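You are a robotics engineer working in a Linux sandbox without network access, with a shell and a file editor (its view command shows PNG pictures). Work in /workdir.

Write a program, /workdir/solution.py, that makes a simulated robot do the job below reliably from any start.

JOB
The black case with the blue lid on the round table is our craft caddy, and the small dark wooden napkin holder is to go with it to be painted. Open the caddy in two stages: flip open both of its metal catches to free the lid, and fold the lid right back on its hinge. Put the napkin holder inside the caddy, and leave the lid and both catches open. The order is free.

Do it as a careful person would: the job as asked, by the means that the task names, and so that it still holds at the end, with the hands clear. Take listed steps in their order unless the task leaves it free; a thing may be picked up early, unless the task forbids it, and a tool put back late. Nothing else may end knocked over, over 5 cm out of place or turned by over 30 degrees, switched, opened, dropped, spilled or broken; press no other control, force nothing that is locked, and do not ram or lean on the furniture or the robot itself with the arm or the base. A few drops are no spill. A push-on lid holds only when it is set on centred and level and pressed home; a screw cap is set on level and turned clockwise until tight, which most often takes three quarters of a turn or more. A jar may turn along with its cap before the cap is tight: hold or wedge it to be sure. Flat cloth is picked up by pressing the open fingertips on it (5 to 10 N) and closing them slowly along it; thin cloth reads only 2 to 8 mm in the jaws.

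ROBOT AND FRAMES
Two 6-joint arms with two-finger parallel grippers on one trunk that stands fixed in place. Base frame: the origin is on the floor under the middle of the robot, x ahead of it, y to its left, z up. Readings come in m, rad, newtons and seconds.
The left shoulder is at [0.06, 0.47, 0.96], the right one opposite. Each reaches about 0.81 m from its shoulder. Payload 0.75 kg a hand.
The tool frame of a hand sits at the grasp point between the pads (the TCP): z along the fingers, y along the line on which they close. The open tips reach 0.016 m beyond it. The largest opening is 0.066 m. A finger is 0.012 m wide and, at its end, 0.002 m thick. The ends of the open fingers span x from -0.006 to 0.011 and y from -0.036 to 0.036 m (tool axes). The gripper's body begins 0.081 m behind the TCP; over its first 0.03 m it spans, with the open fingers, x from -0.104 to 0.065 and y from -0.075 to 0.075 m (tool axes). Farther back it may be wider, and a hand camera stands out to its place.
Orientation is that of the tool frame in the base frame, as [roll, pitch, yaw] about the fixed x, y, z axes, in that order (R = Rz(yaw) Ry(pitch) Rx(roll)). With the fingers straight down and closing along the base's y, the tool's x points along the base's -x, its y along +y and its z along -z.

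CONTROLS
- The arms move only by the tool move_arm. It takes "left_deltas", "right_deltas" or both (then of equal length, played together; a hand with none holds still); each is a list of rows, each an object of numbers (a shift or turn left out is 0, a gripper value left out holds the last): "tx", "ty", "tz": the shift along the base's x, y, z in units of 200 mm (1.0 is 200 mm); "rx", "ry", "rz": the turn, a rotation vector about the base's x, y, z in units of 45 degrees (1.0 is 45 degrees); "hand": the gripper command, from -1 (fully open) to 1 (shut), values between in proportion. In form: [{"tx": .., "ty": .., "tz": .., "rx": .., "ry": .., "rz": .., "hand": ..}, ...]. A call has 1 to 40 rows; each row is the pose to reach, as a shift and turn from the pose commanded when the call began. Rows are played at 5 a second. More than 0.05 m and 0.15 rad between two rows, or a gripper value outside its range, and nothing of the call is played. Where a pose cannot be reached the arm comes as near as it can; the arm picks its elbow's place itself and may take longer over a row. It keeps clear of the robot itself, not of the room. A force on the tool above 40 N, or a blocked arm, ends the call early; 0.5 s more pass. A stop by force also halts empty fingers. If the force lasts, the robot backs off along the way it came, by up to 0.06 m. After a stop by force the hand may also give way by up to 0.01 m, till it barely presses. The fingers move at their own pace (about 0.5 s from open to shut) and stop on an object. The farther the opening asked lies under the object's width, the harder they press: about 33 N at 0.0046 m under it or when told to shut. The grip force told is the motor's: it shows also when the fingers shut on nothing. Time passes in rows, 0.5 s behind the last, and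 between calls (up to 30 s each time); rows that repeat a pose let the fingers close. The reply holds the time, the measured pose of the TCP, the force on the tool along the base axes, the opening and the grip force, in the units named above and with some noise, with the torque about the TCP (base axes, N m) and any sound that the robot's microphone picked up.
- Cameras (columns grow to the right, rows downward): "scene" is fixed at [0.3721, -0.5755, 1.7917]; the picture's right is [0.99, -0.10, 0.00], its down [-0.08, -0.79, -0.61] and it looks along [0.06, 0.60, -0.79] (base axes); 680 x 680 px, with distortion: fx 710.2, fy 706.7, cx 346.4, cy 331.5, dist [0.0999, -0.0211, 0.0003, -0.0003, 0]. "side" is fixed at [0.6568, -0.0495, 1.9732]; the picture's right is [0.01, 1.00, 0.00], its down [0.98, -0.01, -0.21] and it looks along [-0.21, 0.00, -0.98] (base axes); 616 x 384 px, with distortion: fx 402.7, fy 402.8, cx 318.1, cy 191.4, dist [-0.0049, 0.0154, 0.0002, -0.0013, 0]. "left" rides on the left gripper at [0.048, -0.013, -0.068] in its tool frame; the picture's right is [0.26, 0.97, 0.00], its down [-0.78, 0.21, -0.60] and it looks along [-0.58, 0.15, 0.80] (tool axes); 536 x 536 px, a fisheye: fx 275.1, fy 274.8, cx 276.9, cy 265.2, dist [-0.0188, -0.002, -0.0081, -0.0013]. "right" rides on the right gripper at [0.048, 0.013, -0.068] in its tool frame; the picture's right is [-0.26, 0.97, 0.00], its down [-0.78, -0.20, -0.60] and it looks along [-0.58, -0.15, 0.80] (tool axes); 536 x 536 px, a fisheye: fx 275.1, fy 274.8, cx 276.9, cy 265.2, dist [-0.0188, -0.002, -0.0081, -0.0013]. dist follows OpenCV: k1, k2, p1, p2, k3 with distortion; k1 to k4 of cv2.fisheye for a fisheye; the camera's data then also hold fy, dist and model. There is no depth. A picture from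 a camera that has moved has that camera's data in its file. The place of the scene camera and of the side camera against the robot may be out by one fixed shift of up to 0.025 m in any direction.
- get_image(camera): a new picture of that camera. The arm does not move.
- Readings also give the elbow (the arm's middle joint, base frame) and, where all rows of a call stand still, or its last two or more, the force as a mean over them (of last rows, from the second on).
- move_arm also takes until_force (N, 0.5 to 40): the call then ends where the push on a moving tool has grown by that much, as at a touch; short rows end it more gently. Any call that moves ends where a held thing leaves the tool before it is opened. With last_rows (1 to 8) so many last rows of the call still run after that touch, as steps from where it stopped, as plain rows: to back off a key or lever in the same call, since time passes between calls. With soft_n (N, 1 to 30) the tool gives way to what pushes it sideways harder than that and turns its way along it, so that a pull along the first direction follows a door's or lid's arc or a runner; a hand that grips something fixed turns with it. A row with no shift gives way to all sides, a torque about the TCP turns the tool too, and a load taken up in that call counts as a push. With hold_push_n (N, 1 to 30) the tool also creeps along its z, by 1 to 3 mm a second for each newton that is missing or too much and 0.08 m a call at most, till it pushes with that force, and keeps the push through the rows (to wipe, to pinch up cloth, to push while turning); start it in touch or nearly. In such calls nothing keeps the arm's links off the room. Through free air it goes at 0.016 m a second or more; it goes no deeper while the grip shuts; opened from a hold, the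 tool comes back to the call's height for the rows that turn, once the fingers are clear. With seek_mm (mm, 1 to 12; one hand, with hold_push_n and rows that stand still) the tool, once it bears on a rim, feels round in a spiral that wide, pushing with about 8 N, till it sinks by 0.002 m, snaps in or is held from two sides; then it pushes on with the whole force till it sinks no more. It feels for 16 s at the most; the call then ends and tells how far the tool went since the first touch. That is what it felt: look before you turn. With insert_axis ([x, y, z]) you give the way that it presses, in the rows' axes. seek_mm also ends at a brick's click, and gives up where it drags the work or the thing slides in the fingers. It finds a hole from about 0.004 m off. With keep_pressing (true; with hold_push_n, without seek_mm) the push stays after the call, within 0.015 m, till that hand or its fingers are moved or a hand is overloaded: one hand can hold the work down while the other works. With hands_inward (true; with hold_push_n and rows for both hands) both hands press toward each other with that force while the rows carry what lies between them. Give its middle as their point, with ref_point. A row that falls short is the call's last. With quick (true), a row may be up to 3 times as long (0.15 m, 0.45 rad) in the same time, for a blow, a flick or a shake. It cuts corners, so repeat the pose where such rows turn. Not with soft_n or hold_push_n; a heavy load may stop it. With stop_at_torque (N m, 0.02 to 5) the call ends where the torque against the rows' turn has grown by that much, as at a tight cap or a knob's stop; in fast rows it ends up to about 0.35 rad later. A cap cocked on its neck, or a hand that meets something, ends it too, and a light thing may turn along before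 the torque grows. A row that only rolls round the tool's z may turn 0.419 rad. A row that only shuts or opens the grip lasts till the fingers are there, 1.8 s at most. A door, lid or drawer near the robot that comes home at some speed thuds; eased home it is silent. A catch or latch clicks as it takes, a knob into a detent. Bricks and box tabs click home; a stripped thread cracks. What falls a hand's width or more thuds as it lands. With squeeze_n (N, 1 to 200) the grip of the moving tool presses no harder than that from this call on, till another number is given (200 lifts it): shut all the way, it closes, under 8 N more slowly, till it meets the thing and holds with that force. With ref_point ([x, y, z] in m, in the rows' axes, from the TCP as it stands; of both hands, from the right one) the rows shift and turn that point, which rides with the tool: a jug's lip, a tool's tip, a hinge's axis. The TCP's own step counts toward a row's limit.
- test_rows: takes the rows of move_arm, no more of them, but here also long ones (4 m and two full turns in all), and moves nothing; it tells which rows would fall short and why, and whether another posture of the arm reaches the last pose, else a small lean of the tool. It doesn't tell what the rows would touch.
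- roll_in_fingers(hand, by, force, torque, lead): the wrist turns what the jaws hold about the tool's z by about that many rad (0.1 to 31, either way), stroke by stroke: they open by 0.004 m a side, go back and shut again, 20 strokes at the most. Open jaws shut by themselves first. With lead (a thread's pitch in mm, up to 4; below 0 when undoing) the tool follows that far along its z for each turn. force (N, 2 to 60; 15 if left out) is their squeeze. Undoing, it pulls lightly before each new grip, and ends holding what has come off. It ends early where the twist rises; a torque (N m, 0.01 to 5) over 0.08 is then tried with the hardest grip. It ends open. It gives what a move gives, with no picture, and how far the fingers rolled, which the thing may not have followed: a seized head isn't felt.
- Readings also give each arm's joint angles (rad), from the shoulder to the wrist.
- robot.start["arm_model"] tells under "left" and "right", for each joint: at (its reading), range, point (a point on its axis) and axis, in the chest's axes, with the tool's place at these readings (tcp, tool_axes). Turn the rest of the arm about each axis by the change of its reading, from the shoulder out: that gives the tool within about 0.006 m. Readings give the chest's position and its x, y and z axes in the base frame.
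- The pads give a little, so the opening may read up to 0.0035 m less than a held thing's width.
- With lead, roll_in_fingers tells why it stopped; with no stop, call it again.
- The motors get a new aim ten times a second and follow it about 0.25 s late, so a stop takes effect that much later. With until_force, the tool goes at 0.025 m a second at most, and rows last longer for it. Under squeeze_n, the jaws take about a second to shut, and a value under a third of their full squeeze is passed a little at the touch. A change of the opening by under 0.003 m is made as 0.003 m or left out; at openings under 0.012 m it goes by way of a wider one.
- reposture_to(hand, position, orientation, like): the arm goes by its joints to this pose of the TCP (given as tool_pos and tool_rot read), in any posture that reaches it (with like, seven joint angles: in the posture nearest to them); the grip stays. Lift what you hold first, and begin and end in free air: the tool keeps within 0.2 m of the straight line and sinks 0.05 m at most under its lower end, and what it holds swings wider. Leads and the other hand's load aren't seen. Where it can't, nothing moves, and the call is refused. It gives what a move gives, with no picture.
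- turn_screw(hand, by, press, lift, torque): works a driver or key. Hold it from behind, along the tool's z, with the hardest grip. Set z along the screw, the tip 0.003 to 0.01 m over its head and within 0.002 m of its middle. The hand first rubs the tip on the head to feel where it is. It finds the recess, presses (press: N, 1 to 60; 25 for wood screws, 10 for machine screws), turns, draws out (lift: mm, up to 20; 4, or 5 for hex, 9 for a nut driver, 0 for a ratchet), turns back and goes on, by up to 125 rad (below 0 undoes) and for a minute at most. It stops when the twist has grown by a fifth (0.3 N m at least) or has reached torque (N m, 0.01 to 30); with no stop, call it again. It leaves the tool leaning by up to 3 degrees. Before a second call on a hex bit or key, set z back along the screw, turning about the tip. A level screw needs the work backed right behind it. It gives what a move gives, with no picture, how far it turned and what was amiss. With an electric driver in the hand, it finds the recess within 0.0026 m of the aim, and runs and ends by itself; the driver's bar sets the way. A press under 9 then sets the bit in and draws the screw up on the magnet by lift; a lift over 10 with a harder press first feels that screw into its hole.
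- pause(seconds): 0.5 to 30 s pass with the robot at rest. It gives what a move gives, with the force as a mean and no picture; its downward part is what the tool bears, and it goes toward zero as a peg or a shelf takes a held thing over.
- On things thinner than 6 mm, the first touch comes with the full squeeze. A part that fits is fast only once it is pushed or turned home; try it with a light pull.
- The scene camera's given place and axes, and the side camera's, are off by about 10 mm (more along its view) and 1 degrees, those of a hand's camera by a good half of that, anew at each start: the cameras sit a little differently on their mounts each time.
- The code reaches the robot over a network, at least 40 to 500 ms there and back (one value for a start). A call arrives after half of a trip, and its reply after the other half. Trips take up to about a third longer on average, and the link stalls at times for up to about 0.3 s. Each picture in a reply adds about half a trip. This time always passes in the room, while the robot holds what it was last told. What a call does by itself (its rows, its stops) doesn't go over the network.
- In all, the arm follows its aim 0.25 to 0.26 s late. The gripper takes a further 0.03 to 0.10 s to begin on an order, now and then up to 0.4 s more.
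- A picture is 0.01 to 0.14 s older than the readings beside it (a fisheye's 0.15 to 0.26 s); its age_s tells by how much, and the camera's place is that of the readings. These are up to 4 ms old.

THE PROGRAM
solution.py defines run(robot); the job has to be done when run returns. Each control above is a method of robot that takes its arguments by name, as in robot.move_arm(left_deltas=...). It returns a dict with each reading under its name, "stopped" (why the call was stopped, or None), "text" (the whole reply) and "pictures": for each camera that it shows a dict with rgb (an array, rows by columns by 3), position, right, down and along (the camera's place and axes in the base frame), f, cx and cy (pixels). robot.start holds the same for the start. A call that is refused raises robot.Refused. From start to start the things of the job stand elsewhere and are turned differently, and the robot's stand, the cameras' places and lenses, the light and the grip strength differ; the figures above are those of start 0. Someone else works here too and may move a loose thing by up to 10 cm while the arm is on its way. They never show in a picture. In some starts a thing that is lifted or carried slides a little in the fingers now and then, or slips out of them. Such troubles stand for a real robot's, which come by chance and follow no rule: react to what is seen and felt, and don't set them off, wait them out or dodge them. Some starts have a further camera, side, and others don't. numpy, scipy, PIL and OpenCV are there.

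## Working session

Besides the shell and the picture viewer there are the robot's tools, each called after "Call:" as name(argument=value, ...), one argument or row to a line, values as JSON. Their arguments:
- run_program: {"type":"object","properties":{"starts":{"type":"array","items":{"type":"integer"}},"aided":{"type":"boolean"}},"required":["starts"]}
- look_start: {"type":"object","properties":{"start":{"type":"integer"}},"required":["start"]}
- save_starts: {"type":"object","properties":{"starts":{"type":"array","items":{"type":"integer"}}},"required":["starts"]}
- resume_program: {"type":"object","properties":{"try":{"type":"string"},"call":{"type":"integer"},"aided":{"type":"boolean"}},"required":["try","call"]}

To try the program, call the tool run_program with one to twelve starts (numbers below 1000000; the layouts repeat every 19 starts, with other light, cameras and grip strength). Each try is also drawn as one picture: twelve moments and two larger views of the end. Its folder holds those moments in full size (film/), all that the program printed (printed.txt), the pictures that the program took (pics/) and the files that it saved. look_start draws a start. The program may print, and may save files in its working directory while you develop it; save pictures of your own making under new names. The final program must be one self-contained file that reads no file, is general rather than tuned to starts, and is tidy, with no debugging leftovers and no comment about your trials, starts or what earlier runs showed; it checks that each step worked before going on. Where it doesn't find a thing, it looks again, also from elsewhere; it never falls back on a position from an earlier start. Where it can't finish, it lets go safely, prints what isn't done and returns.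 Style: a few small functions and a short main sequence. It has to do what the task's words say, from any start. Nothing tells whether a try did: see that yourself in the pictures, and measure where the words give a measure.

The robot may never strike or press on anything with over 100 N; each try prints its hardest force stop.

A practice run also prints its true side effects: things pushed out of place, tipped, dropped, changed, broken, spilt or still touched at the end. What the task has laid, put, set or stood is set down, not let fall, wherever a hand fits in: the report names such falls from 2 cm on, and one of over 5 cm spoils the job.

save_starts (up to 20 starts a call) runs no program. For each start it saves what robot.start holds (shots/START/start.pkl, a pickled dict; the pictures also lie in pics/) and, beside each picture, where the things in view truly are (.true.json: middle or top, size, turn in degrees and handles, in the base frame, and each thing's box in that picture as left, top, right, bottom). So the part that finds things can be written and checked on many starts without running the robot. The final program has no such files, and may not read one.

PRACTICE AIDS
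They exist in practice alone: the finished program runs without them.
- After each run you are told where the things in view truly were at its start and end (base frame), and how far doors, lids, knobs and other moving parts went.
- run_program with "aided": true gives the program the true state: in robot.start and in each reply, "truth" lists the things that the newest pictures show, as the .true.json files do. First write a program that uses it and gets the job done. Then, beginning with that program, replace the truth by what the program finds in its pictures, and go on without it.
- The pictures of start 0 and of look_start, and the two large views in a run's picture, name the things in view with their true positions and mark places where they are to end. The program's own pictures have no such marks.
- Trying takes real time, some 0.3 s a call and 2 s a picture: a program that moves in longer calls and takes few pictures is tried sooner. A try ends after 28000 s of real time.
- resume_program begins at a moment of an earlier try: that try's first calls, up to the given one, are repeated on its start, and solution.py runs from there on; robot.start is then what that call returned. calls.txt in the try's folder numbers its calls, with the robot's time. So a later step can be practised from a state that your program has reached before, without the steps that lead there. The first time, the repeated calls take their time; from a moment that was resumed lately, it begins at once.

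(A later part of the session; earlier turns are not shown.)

View /tmp/m.png

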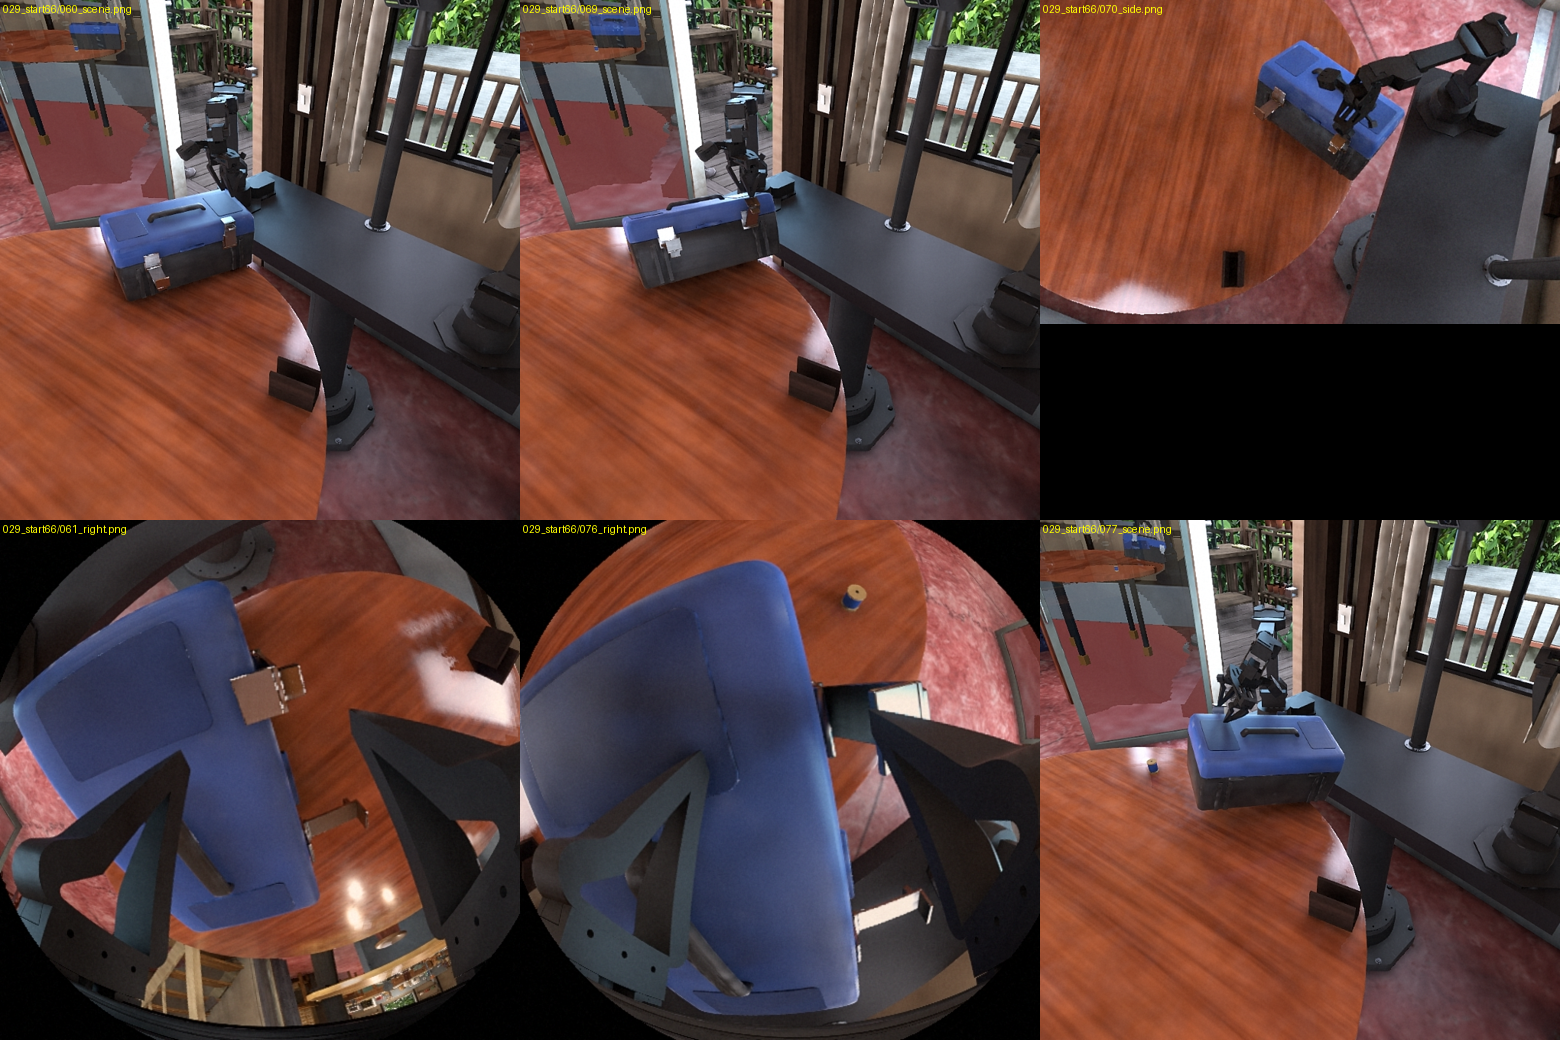

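```bash
cd /workdir && wc -l src/*.py && cat src/1_geometry.py src/2_models.py
```

```text
   85 src/1_geometry.py
  291 src/2_models.py
  445 src/3_planning.py
  191 src/4_arm.py
  500 src/5_job.py
 1512 total
"""Open the craft caddy (both catches, then the lid) and stand the napkin holder in it.

Poses are 4x4 matrices, lengths metres, angles degrees. The caddy's frame has its origin on the
table under its middle, u along its length, v from the catches to the hinge and z up.
"""
import copy
from collections import namedtuple
from contextlib import suppress
from functools import partial
from itertools import islice, product

import cv2
import numpy as np
from numpy.lib.stride_tricks import sliding_window_view
from numpy.linalg import inv, norm
from scipy.ndimage import gaussian_filter, label, map_coordinates
from scipy.sparse.csgraph import dijkstra
from scipy.spatial import ConvexHull
from scipy.spatial.distance import cdist
from scipy.spatial.transform import Rotation

U, V, UP = np.eye(3)
TABLE, TABLE_MIDDLE, TABLE_RADIUS = 0.83, (0.95, -0.05), 0.68


class Setback(Exception):
    """A step did not go as it should."""


# ---------------------------------------------------------------- geometry

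def shift(p):
    """Translation(s) by p."""
    p = np.asarray(p, float)
    T = np.tile(np.eye(4), p.shape[:-1] + (1, 1))
    T[..., :3, 3] = p
    return T


def spin(axis, degrees, point=(0, 0, 0)):
    """Rotation(s) about the unit axis through point."""
    a = np.radians(degrees)[..., None, None]
    K = np.zeros((4, 4))
    K[:3, :3] = np.cross(np.eye(3), axis)
    return shift(point) @ (np.eye(4) + np.sin(a) * K + (1 - np.cos(a)) * K @ K) @ shift(-np.asarray(point))


def pose(p, rotation):
    T = shift(p)
    T[..., :3, :3] = rotation.as_matrix()
    return T


def apply(T, points):
    return np.asarray(points) @ np.swapaxes(T[..., :3, :3], -1, -2) + (T[:3, 3] if T.ndim == 2 else T[..., None, :3, 3])


def rotvec(T):
    return Rotation.from_matrix(T[:3, :3]).as_rotvec()


def spread(*deviations):
    return np.diag(np.square(deviations))


def apart(A, B):
    """Distance and angle between two poses."""
    return np.array([norm((A - B)[:3, 3]), np.degrees(norm(rotvec(A @ inv(B))))])


def grid(*axes):
    return np.array(list(product(*axes)), float)


def level(T):
    """The upright pose on the table that is nearest to T."""
    return shift([T[0, 3], T[1, 3], TABLE]) @ spin(UP, np.degrees(np.arctan2(T[1, 0], T[0, 0])))


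def between(A, B, step, turn):
    """Poses after A up to B, at most step and turn (rad) apart."""
    d, w = (B - A)[:3, 3], rotvec(B @ inv(A))
    n = int(np.ceil(max(1, norm(d) / step, norm(w) / turn)))
    t = np.arange(1, n + 1)[:, None] / n
    return list(pose(A[:3, 3] + t * d, Rotation.from_rotvec(t * w) * Rotation.from_matrix(A[:3, :3])))


# ---------------------------------------------------------------- shapes

BACKGROUND, DARK, METAL, BLUE, IGNORED = range(5)


class Solid:
    """A convex body of one kind of surface. It is looked at from the origin."""

    def __init__(self, points, kind):
        hull = ConvexHull(points)
        self.points, self.kind, self.faces = points, kind, hull.equations
        self.planes = np.unique(hull.equations.round(7), axis=0)
        self.edges = np.array([(i, j, *np.delete(hull.simplices[i], k)) for i, row in enumerate(hull.neighbors)
                               for k, j in enumerate(row) if i < j and norm(self.faces[i] - self.faces[j]) > 1e-6])

    def outline(self, gap, creases):
        """Points gap (rad) apart on the silhouette, and on the creases within it if wanted; and their outward normals."""
        one, other = (self.faces[self.edges[:, :2], 3] > 0).T
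        edges = self.edges[one | other if creases else one ^ other]
        a, b = self.points[edges[:, 2]], self.points[edges[:, 3]]
        normals = np.cross(a, b)
        size = norm(normals, axis=1)
        normals *= (np.sign(-normals @ self.points.mean(0)) / size)[:, None]
        count = np.maximum(1, np.round(size / norm(a, axis=1) / norm(b, axis=1) / gap)).astype(int)
        i = np.repeat(np.arange(len(count)), count)
        t = (np.arange(len(i)) - (np.cumsum(count) - count)[i] + 0.5) / count[i]
        return a[i] + t[:, None] * (b - a)[i], normals[i]

    def depth(self, rays):
        slope = rays @ self.planes[:, :3].T + 1e-13
        t = -self.planes[:, 3] / slope
        near, far = np.where(slope < 0, t, 0).max(1), np.where(slope >= 0, t, np.inf).min(1)
        return np.where(near < far, near, np.inf)


def placed(T, solids, kind=None):
    moved = [copy.copy(s) for s in solids]
    for s in moved:
        s.points, s.faces, s.planes = apply(T, s.points), s.faces @ inv(T), s.planes @ inv(T)
        s.kind = s.kind if kind is None else kind
    return moved


def rounded(a, b, z, r=0.0135):
    return np.array([(i * (a - r + r * np.cos(t)), j * (b - r + r * np.sin(t)), z)
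                     for i, j, t in grid((-1, 1), (-1, 1), np.linspace(0, np.pi / 2, 4))])


HINGE, PIVOT = np.array([0, 0.106, 0.124]), np.array([0, -0.112, 0.104])
FREE, FREED = 10.0, 22.0
FLOOR, RIM, LID_TOP, HOOK_EDGE = 0.004, 0.123, 0.179, -0.0846
CATCHES, CATCH_OPEN, LID_OPEN = (-0.112, 0.112), 95.0, 105.0

BODY = [Solid(np.vstack([rounded(0.1933, 0.0971, 0), rounded(0.1995, 0.1037, RIM)]), DARK)] + [
    Solid(grid((u - 0.024, u + 0.024), (-0.111, -0.1), (0.092, 0.138)), IGNORED) for u in CATCHES]
LID = [Solid(np.vstack([rounded(0.2, 0.104, 0.124)] + [
           rounded(0.1836 + 0.0146 * np.cos(t), 0.0875 + 0.0146 * np.cos(t), 0.1645 + 0.0146 * np.sin(t))
           for t in np.linspace(0.1, np.pi / 2, 4)]), BLUE),
       Solid(grid((-0.034, 0.034), (-0.1102, -0.1), (0.127, 0.133)), BLUE),
       Solid(grid((-0.068, 0.068), (-0.0103, 0.0103), (0.188, 0.1946)), METAL)] + [
    Solid(np.vstack([grid([s * 0.068], (-0.0103, 0.0103), (0.188, 0.1946)),
                     grid((s * 0.076, s * 0.084), (-0.0103, 0.0103), [LID_TOP])]), METAL) for s in (-1, 1)]
CATCH = [Solid(grid((-0.0163, 0.0163), (-0.116, -0.112), (0.102, 0.1844)), METAL),
         Solid(grid((-0.0163, 0.0163), (-0.116, HOOK_EDGE), (0.1814, 0.1844)), METAL),
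         Solid(grid((-0.0103, 0.0103), (-0.131, -0.116), (0.17, 0.176)), METAL)]
HOLDER = [Solid(grid((-0.05, 0.05), y, z), DARK) for y, z in
          [((-0.025, -0.018), (0, 0.075)), ((0.018, 0.025), (0, 0.075)), ((-0.018, 0.018), (0, 0.008))]]
HOLDER_BOUNDS = (-0.05, -0.025, 0), (0.05, 0.025, 0.075)
HOLDER_POINTS = grid(*map(np.linspace, *HOLDER_BOUNDS, (5, 3, 4)))
RESTS = [shift(height * UP) @ spin(axis, angle) @ shift(-0.0375 * UP)
         for axis, angle, height in ((V, 0, 0.0375), (V, 90, 0.05), (V, 180, 0.0375), (U, 90, 0.025))]
FINGER = [Solid(np.vstack([grid((-0.0006, 0.0093), (0, 0.002), [0.0153]),
                           grid((-0.0175, 0.02), (0.0044, 0.022), [-0.035])]), DARK),
          Solid(grid((-0.024, 0.03), (0.004, 0.04), (-0.085, -0.031)), IGNORED)]


def lid_turn(angle):
    return spin(U, -np.asarray(angle, float), HINGE)


def catch_turn(u, angle):
    return shift(u * U) @ spin(U, float(angle), PIVOT)


def caddy_shape(catches, lid):
    return BODY + placed(lid_turn(lid), LID) + [s for u, a in catches.items() for s in placed(catch_turn(u, a), CATCH)]


def finger_shape(width):
    one = placed(shift(width / 2 * V), FINGER)
    return one + placed(np.diag([1.0, -1, 1, 1]), one)


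# ---------------------------------------------------------------- vision

class Picture:
    """A camera picture, the camera's pose, and solids (in the camera's frame) that hide part of the view."""

    def __init__(self, data):
        self.lens, self.cover = data, []
        self.pose = pose(data["position"], Rotation.from_matrix(np.column_stack([data[k] for k in ("right", "down", "along")])))
        rgb = np.asarray(data["rgb"], np.float32)
        self.channels = {"blue": rgb[..., 2] - rgb[..., 0], "dark": -60 * np.log(rgb.max(-1) + 12),
                         "tint": gaussian_filter(np.log(rgb + 12) @ [90, 0, 90j], 1)}

    def pixels(self, points):
        """Rows and columns of points given in the camera's frame."""
        lens, k = self.lens, self.lens["dist"]
        x, y, z = np.moveaxis(points, -1, 0)
        if lens["model"] == "fisheye":
            r = np.hypot(x, y) + 1e-12
            t = np.arctan2(r, z)
            s = np.where(t < 1.07, t * np.polyval([*k[::-1], 1], t * t), 9) / r
            a, b = x * s, y * s
        else:
            x, y = x / z, y / z
            r = np.minimum(x * x + y * y, 1.5)
            s = 1 + r * (k[0] + r * (k[1] + r * k[4]))
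            a, b = x * s + 2 * k[2] * x * y + k[3] * (r + 2 * x * x), y * s + k[2] * (r + 2 * y * y) + 2 * k[3] * x * y
        return [lens["fy"] * b + lens["cy"], lens["f"] * a + lens["cx"]]

    def sample(self, channel, points, blur=0):
        return map_coordinates(gaussian_filter(self.channels[channel], blur), self.pixels(points), order=1, cval=np.nan)

    def see(self, channel, points, blur=0):
        return self.sample(channel, apply(inv(self.pose), points), blur)

    def cast(self, solids, rays):
        """Which solid each ray meets first (-1: none), and its kind."""
        solids = solids + self.cover
        depths = np.array([s.depth(rays) for s in solids])
        first = np.where(np.isfinite(depths.min(0)), depths.argmin(0), -1)
        return first, np.array([s.kind for s in solids] + [BACKGROUND])[first]

    def edges(self, channel, solids, gap):
        """Visible edge points, normals one pixel long, and a function that turns steps across them into contrast.

        For the tint, any step on any edge counts; else only steps of the right sign, on outlines."""
        f = self.lens["f"]
        lines = [s.outline(gap / f, channel == "tint") for s in solids]
        points, normals = (np.vstack(part) for part in zip(*lines))
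        owner = np.repeat(np.arange(len(lines)), [len(line[0]) for line in lines])
        normals *= norm(points, axis=1)[:, None] / f
        first, kinds = self.cast(solids, np.vstack([points + k * normals for k in (-2.5, -0.3, 0.3, 3)]))
        deep, inner, outer, beyond = kinds.reshape(4, -1)
        keep = (first.reshape(4, -1)[1] == owner) & (deep == inner) & (outer == beyond) & np.isfinite(self.sample("blue", points))
        if channel == "tint":
            keep &= np.maximum(inner, outer) < IGNORED
            return points[keep], normals[keep], np.abs
        keep &= (inner != outer) & (np.maximum(inner, outer) == BLUE) | (inner == DARK) & (outer == BACKGROUND)
        return points[keep], normals[keep], partial(np.multiply, np.sign(inner - outer)[keep])

    def search(self, channel, shape, T, moves, width):
        """T after that one of the moves which lays the shape's edges on the most contrast."""
        to_camera = inv(self.pose)
        points, normals, contrast = self.edges(channel, placed(to_camera @ T, shape), 10)
        inner, outer = (self.sample(channel, apply(to_camera @ moves @ self.pose, points + k * normals), width / 2)
                        for k in (-width, width))
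        return moves[np.nan_to_num(np.clip(contrast(inner - outer), -40, 40)).sum(1).argmax()] @ T

    def offsets(self, channel, solids, reach):
        """Edge points, their normals, how many pixels off the picture has each edge, and whether it has one."""
        points, normals, contrast = self.edges(channel, solids, 4)
        across = self.sample(channel, points + np.multiply.outer(np.arange(-reach - 3, reach + 4), normals))
        step = np.nan_to_num(contrast(sliding_window_view(across, 7, 0) @ [0.2, 0.4, 0.4, 0, -0.4, -0.4, -0.2])).T
        peak = (np.minimum(step, 60 + 0.2 * step) * (1 - 0.5 * np.linspace(-1, 1, 2 * reach + 1)**2)).argmax(1)
        j = np.clip(peak, 1, 2 * reach - 1)
        a, b, c = (step[np.arange(len(j)), j + k] for k in (-1, 0, 1))
        return points, normals, j - reach + np.clip((a - c) / (2 * np.minimum(a + c - 2 * b, -1e-6)), -1, 1), (b > 14) & (peak == j)

    def fit(self, channel, shape, T, slack, centre=None, reaches=(20, 14, 9, 6, 4, 3), shifted=(0, 0, 0)):
        """Lay the shape's edges on the picture's. Returns the pose, and the share of its visible edges that were found.

        slack is the covariance of its turn and shift, in the frame centre; shifted is how much of that T has used."""
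        centre = T if centre is None else centre
        frame, prior, total = inv(centre) @ self.pose, inv(slack), np.r_[np.zeros(3), shifted]
        for reach in reaches:
            points, normals, off, found = self.offsets(channel, placed(inv(self.pose) @ T, shape), reach)
            n = normals @ frame[:3, :3].T / (normals**2).sum(1)[:, None]
            J, off, x = np.hstack([np.cross(apply(frame, points), n), n])[found], off[found], np.zeros(6)
            for scale in np.maximum(0.7, 0.7 * reach * 0.6 ** np.arange(8)):
                weight = 0.2 / scale**2 / (1 + ((off - J @ x) / scale)**2)**2
                x = np.linalg.solve(J.T @ (weight[:, None] * J) + prior, J.T @ (weight * off) - prior @ total)
            total += x
            T = centre @ pose(x[3:], Rotation.from_rotvec(x[:3])) @ inv(centre) @ T
        return T, (np.abs(off - J @ x) < 1.3).sum() / (len(points) + 12)

    def likeliest(self, T, shapes, points):
        """Index of the shape that best tells which of the points (in T's frame) look blue."""
        T = inv(self.pose) @ T
        rays = apply(T, points)
        blue = self.sample("blue", rays)
        kinds = np.array([self.cast(placed(T, shape), rays)[1] for shape in shapes])
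        vote = np.nan_to_num(np.clip(blue / np.nanpercentile(np.r_[blue, [60]], 90) - 0.45, -0.3, 0.3))
        return ((kinds == BLUE) @ vote).argmax()


ON_TABLE = spread(1e-4, 1e-4, 0.2, 0.05, 0.05, 1e-4)
SEEN_FROM_HAND = spread(0.04, 0.04, 0.2, 0.03, 0.03, 0.01)


def slides(reach, step, turns=(0,), centre=(0, 0, 0)):
    """Moves over the table."""
    g = grid(*[np.arange(-reach, reach + 1e-6, step)] * 2, turns)
    return shift(g * [1, 1, 0]) @ spin(UP, g[:, 2], centre)


def find_caddy(picture):
    """Pose and match of the shut caddy, from the largest blue oblong at the height of its lid."""
    cells = grid(np.arange(0.1, 1.1, 0.008), np.arange(-0.7, 0.7, 0.008), [TABLE + 0.17]).reshape(125, -1, 3)
    blue = np.nan_to_num(np.clip(picture.see("blue", cells), 0, 40)).astype(np.float32)
    around = grid(range(-32, 33), range(-32, 33), [0]) * 0.008
    guesses = []
    for yaw in range(0, 180, 5):
        inside = (np.abs(apply(spin(UP, -yaw), around)) < (0.2, 0.104, 1)).all(1)
        score = cv2.filter2D(blue, -1, (inside / inside.sum()).reshape(65, 65), borderType=cv2.BORDER_CONSTANT)
        guesses.append((score.max(), yaw, cells.reshape(-1, 3)[score.argmax()]))
    _, yaw, middle = max(guesses, key=lambda g: g[0])
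    shape, fits = caddy_shape(dict.fromkeys(CATCHES, 0), 0), []
    for T in level(shift(middle)) @ spin(UP, [yaw, yaw + 180]):
        T = picture.search("blue", shape, T, slides(0.04, 0.008, (-8, -4, 0, 4, 8), middle), 6)
        fits.append(picture.fit("blue", shape, T, spread(0.02, 0.02, 0.1, 0.03, 0.03, 0.02)))
    return max(fits, key=lambda f: f[1])


def dark_shapes(picture, caddy):
    """Rough poses of dark shapes of the holder's size with brighter table round them, the likeliest first; and how dark."""
    spots = grid(np.arange(0.3, 0.9, 0.008), np.arange(-0.6, 0.62, 0.008), [TABLE])
    spots = spots[(np.abs(apply(inv(caddy), spots)) > (0.21, 0.115, 1)).any(1)]
    table = np.nanpercentile(picture.see("dark", spots), 35)
    spots = spots[picture.see("dark", spots + 0.02 * UP, 1) > table + 30]
    poses = (shift(spots)[:, None] @ spin(UP, np.arange(0, 180, 15))).reshape(-1, 4, 4)
    inner = grid(np.linspace(-0.042, 0.042, 4), (-0.02, 0.02), (0.008, 0.038, 0.066))
    outer = np.vstack([grid(np.linspace(-0.05, 0.05, 4), (-0.036, 0.036), (0, 0.08)), grid((-0.061, 0.061), (-0.02, 0.02), (0, 0.08))])
    inside, outside = (np.clip(np.nan_to_num(picture.see("dark", apply(poses, p), 1) - table, nan=30), 15, 55) for p in (inner, outer))
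    order = np.argsort(outside.mean(1) - 2 * inside.mean(1))
    while len(order):
        yield poses[order[0]], np.mean(inside[order[0]] > 30)
        order = order[norm((poses[order] - poses[order[0]])[:, :3, 3], axis=1) > 0.012]


def find_holder(picture, caddy, slack):
    """Pose and match of the likeliest napkin holder that stands on the table."""
    fits = [(None, 0)]
    for guess, darkness in islice(dark_shapes(picture, caddy), 6):
        T, match = picture.fit("dark", HOLDER, guess, slack, reaches=(8, 6, 4, 3))
        fits.append((T, match * darkness))
    return max(fits, key=lambda f: f[1])


def best_fit(picture, shape, guesses, slack):
    """Pose and match of the holder's shape, from the best of the guesses and from slides of that along its plates."""
    def best_of(poses):
        return max((picture.fit("tint", shape, T, slack, reaches=(10, 7, 5, 3)) for T in poses), key=lambda f: f[1])

    steps = np.arange(-0.03, 0.031, 0.003)
    return best_of(best_of(guesses)[0] @ shift([*np.outer(steps, U), *np.outer(steps, UP)]))


def find_nearby(picture, shape, T, rise):
    """Pose and match of the holder's shape, expected near T and at most rise above or below it."""
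    moves = shift(grid(*[np.arange(-r, r + 1e-6, 0.003) for r in (0.036, 0.036, rise)]))
    guesses = [picture.search("tint", shape, spin(UP, turn, T[:3, 3]) @ T, moves, 4) for turn in range(-8, 9, 4)]
    return best_fit(picture, shape, guesses, spread(*[0.04] * 3, *[0.01] * 3))


def find_fallen(picture, point):
    """Pose and match of the holder, resting on any of its sides near that point of the ground."""
    guesses = [picture.search("tint", HOLDER, shift(point) @ spin(UP, turn) @ rest, slides(0.08, 0.004), 3)
               for rest in RESTS for turn in range(0, 360, 12)]
    return best_fit(picture, HOLDER, guesses, spread(0.03, 0.03, 0.15, 0.01, 0.01, 0.008))


def find_in_hand(picture, tool, T):
    """Pose and match of the holder in the fingers, which may have slid and swung since it was at T."""
    steps = np.arange(-0.018, 0.019, 0.003)
    moves = tool @ shift(grid(steps, [0], steps)) @ inv(tool)
    guesses = [picture.search("tint", HOLDER, tool @ spin(V, angle, TIP) @ shift(out * UP) @ inv(tool) @ T, moves, 5)
               for angle, out in product(range(-56, 57, 8), (-0.01, 0.012))]
    return best_fit(picture, HOLDER, guesses, spread(0.01, 0.2, 0.01, 0.012, 0.001, 0.012))


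def find_clutter(picture):
    """Middles of small blue things, such as reels, that stand free on the table."""
    cells = grid(np.linspace(0.36, 0.8, 111), np.arange(-0.66, 0.5, 0.004), [TABLE + 0.02]).reshape(111, -1, 3)
    labels, count = label(picture.see("blue", cells) > 40)
    blobs = [cells[labels == k + 1] for k in range(count)]
    return [blob.mean(0) for blob in blobs if 8 < len(blob) < 200
            and (picture.cast([], apply(inv(picture.pose), blob))[0] < 0).all()]
```

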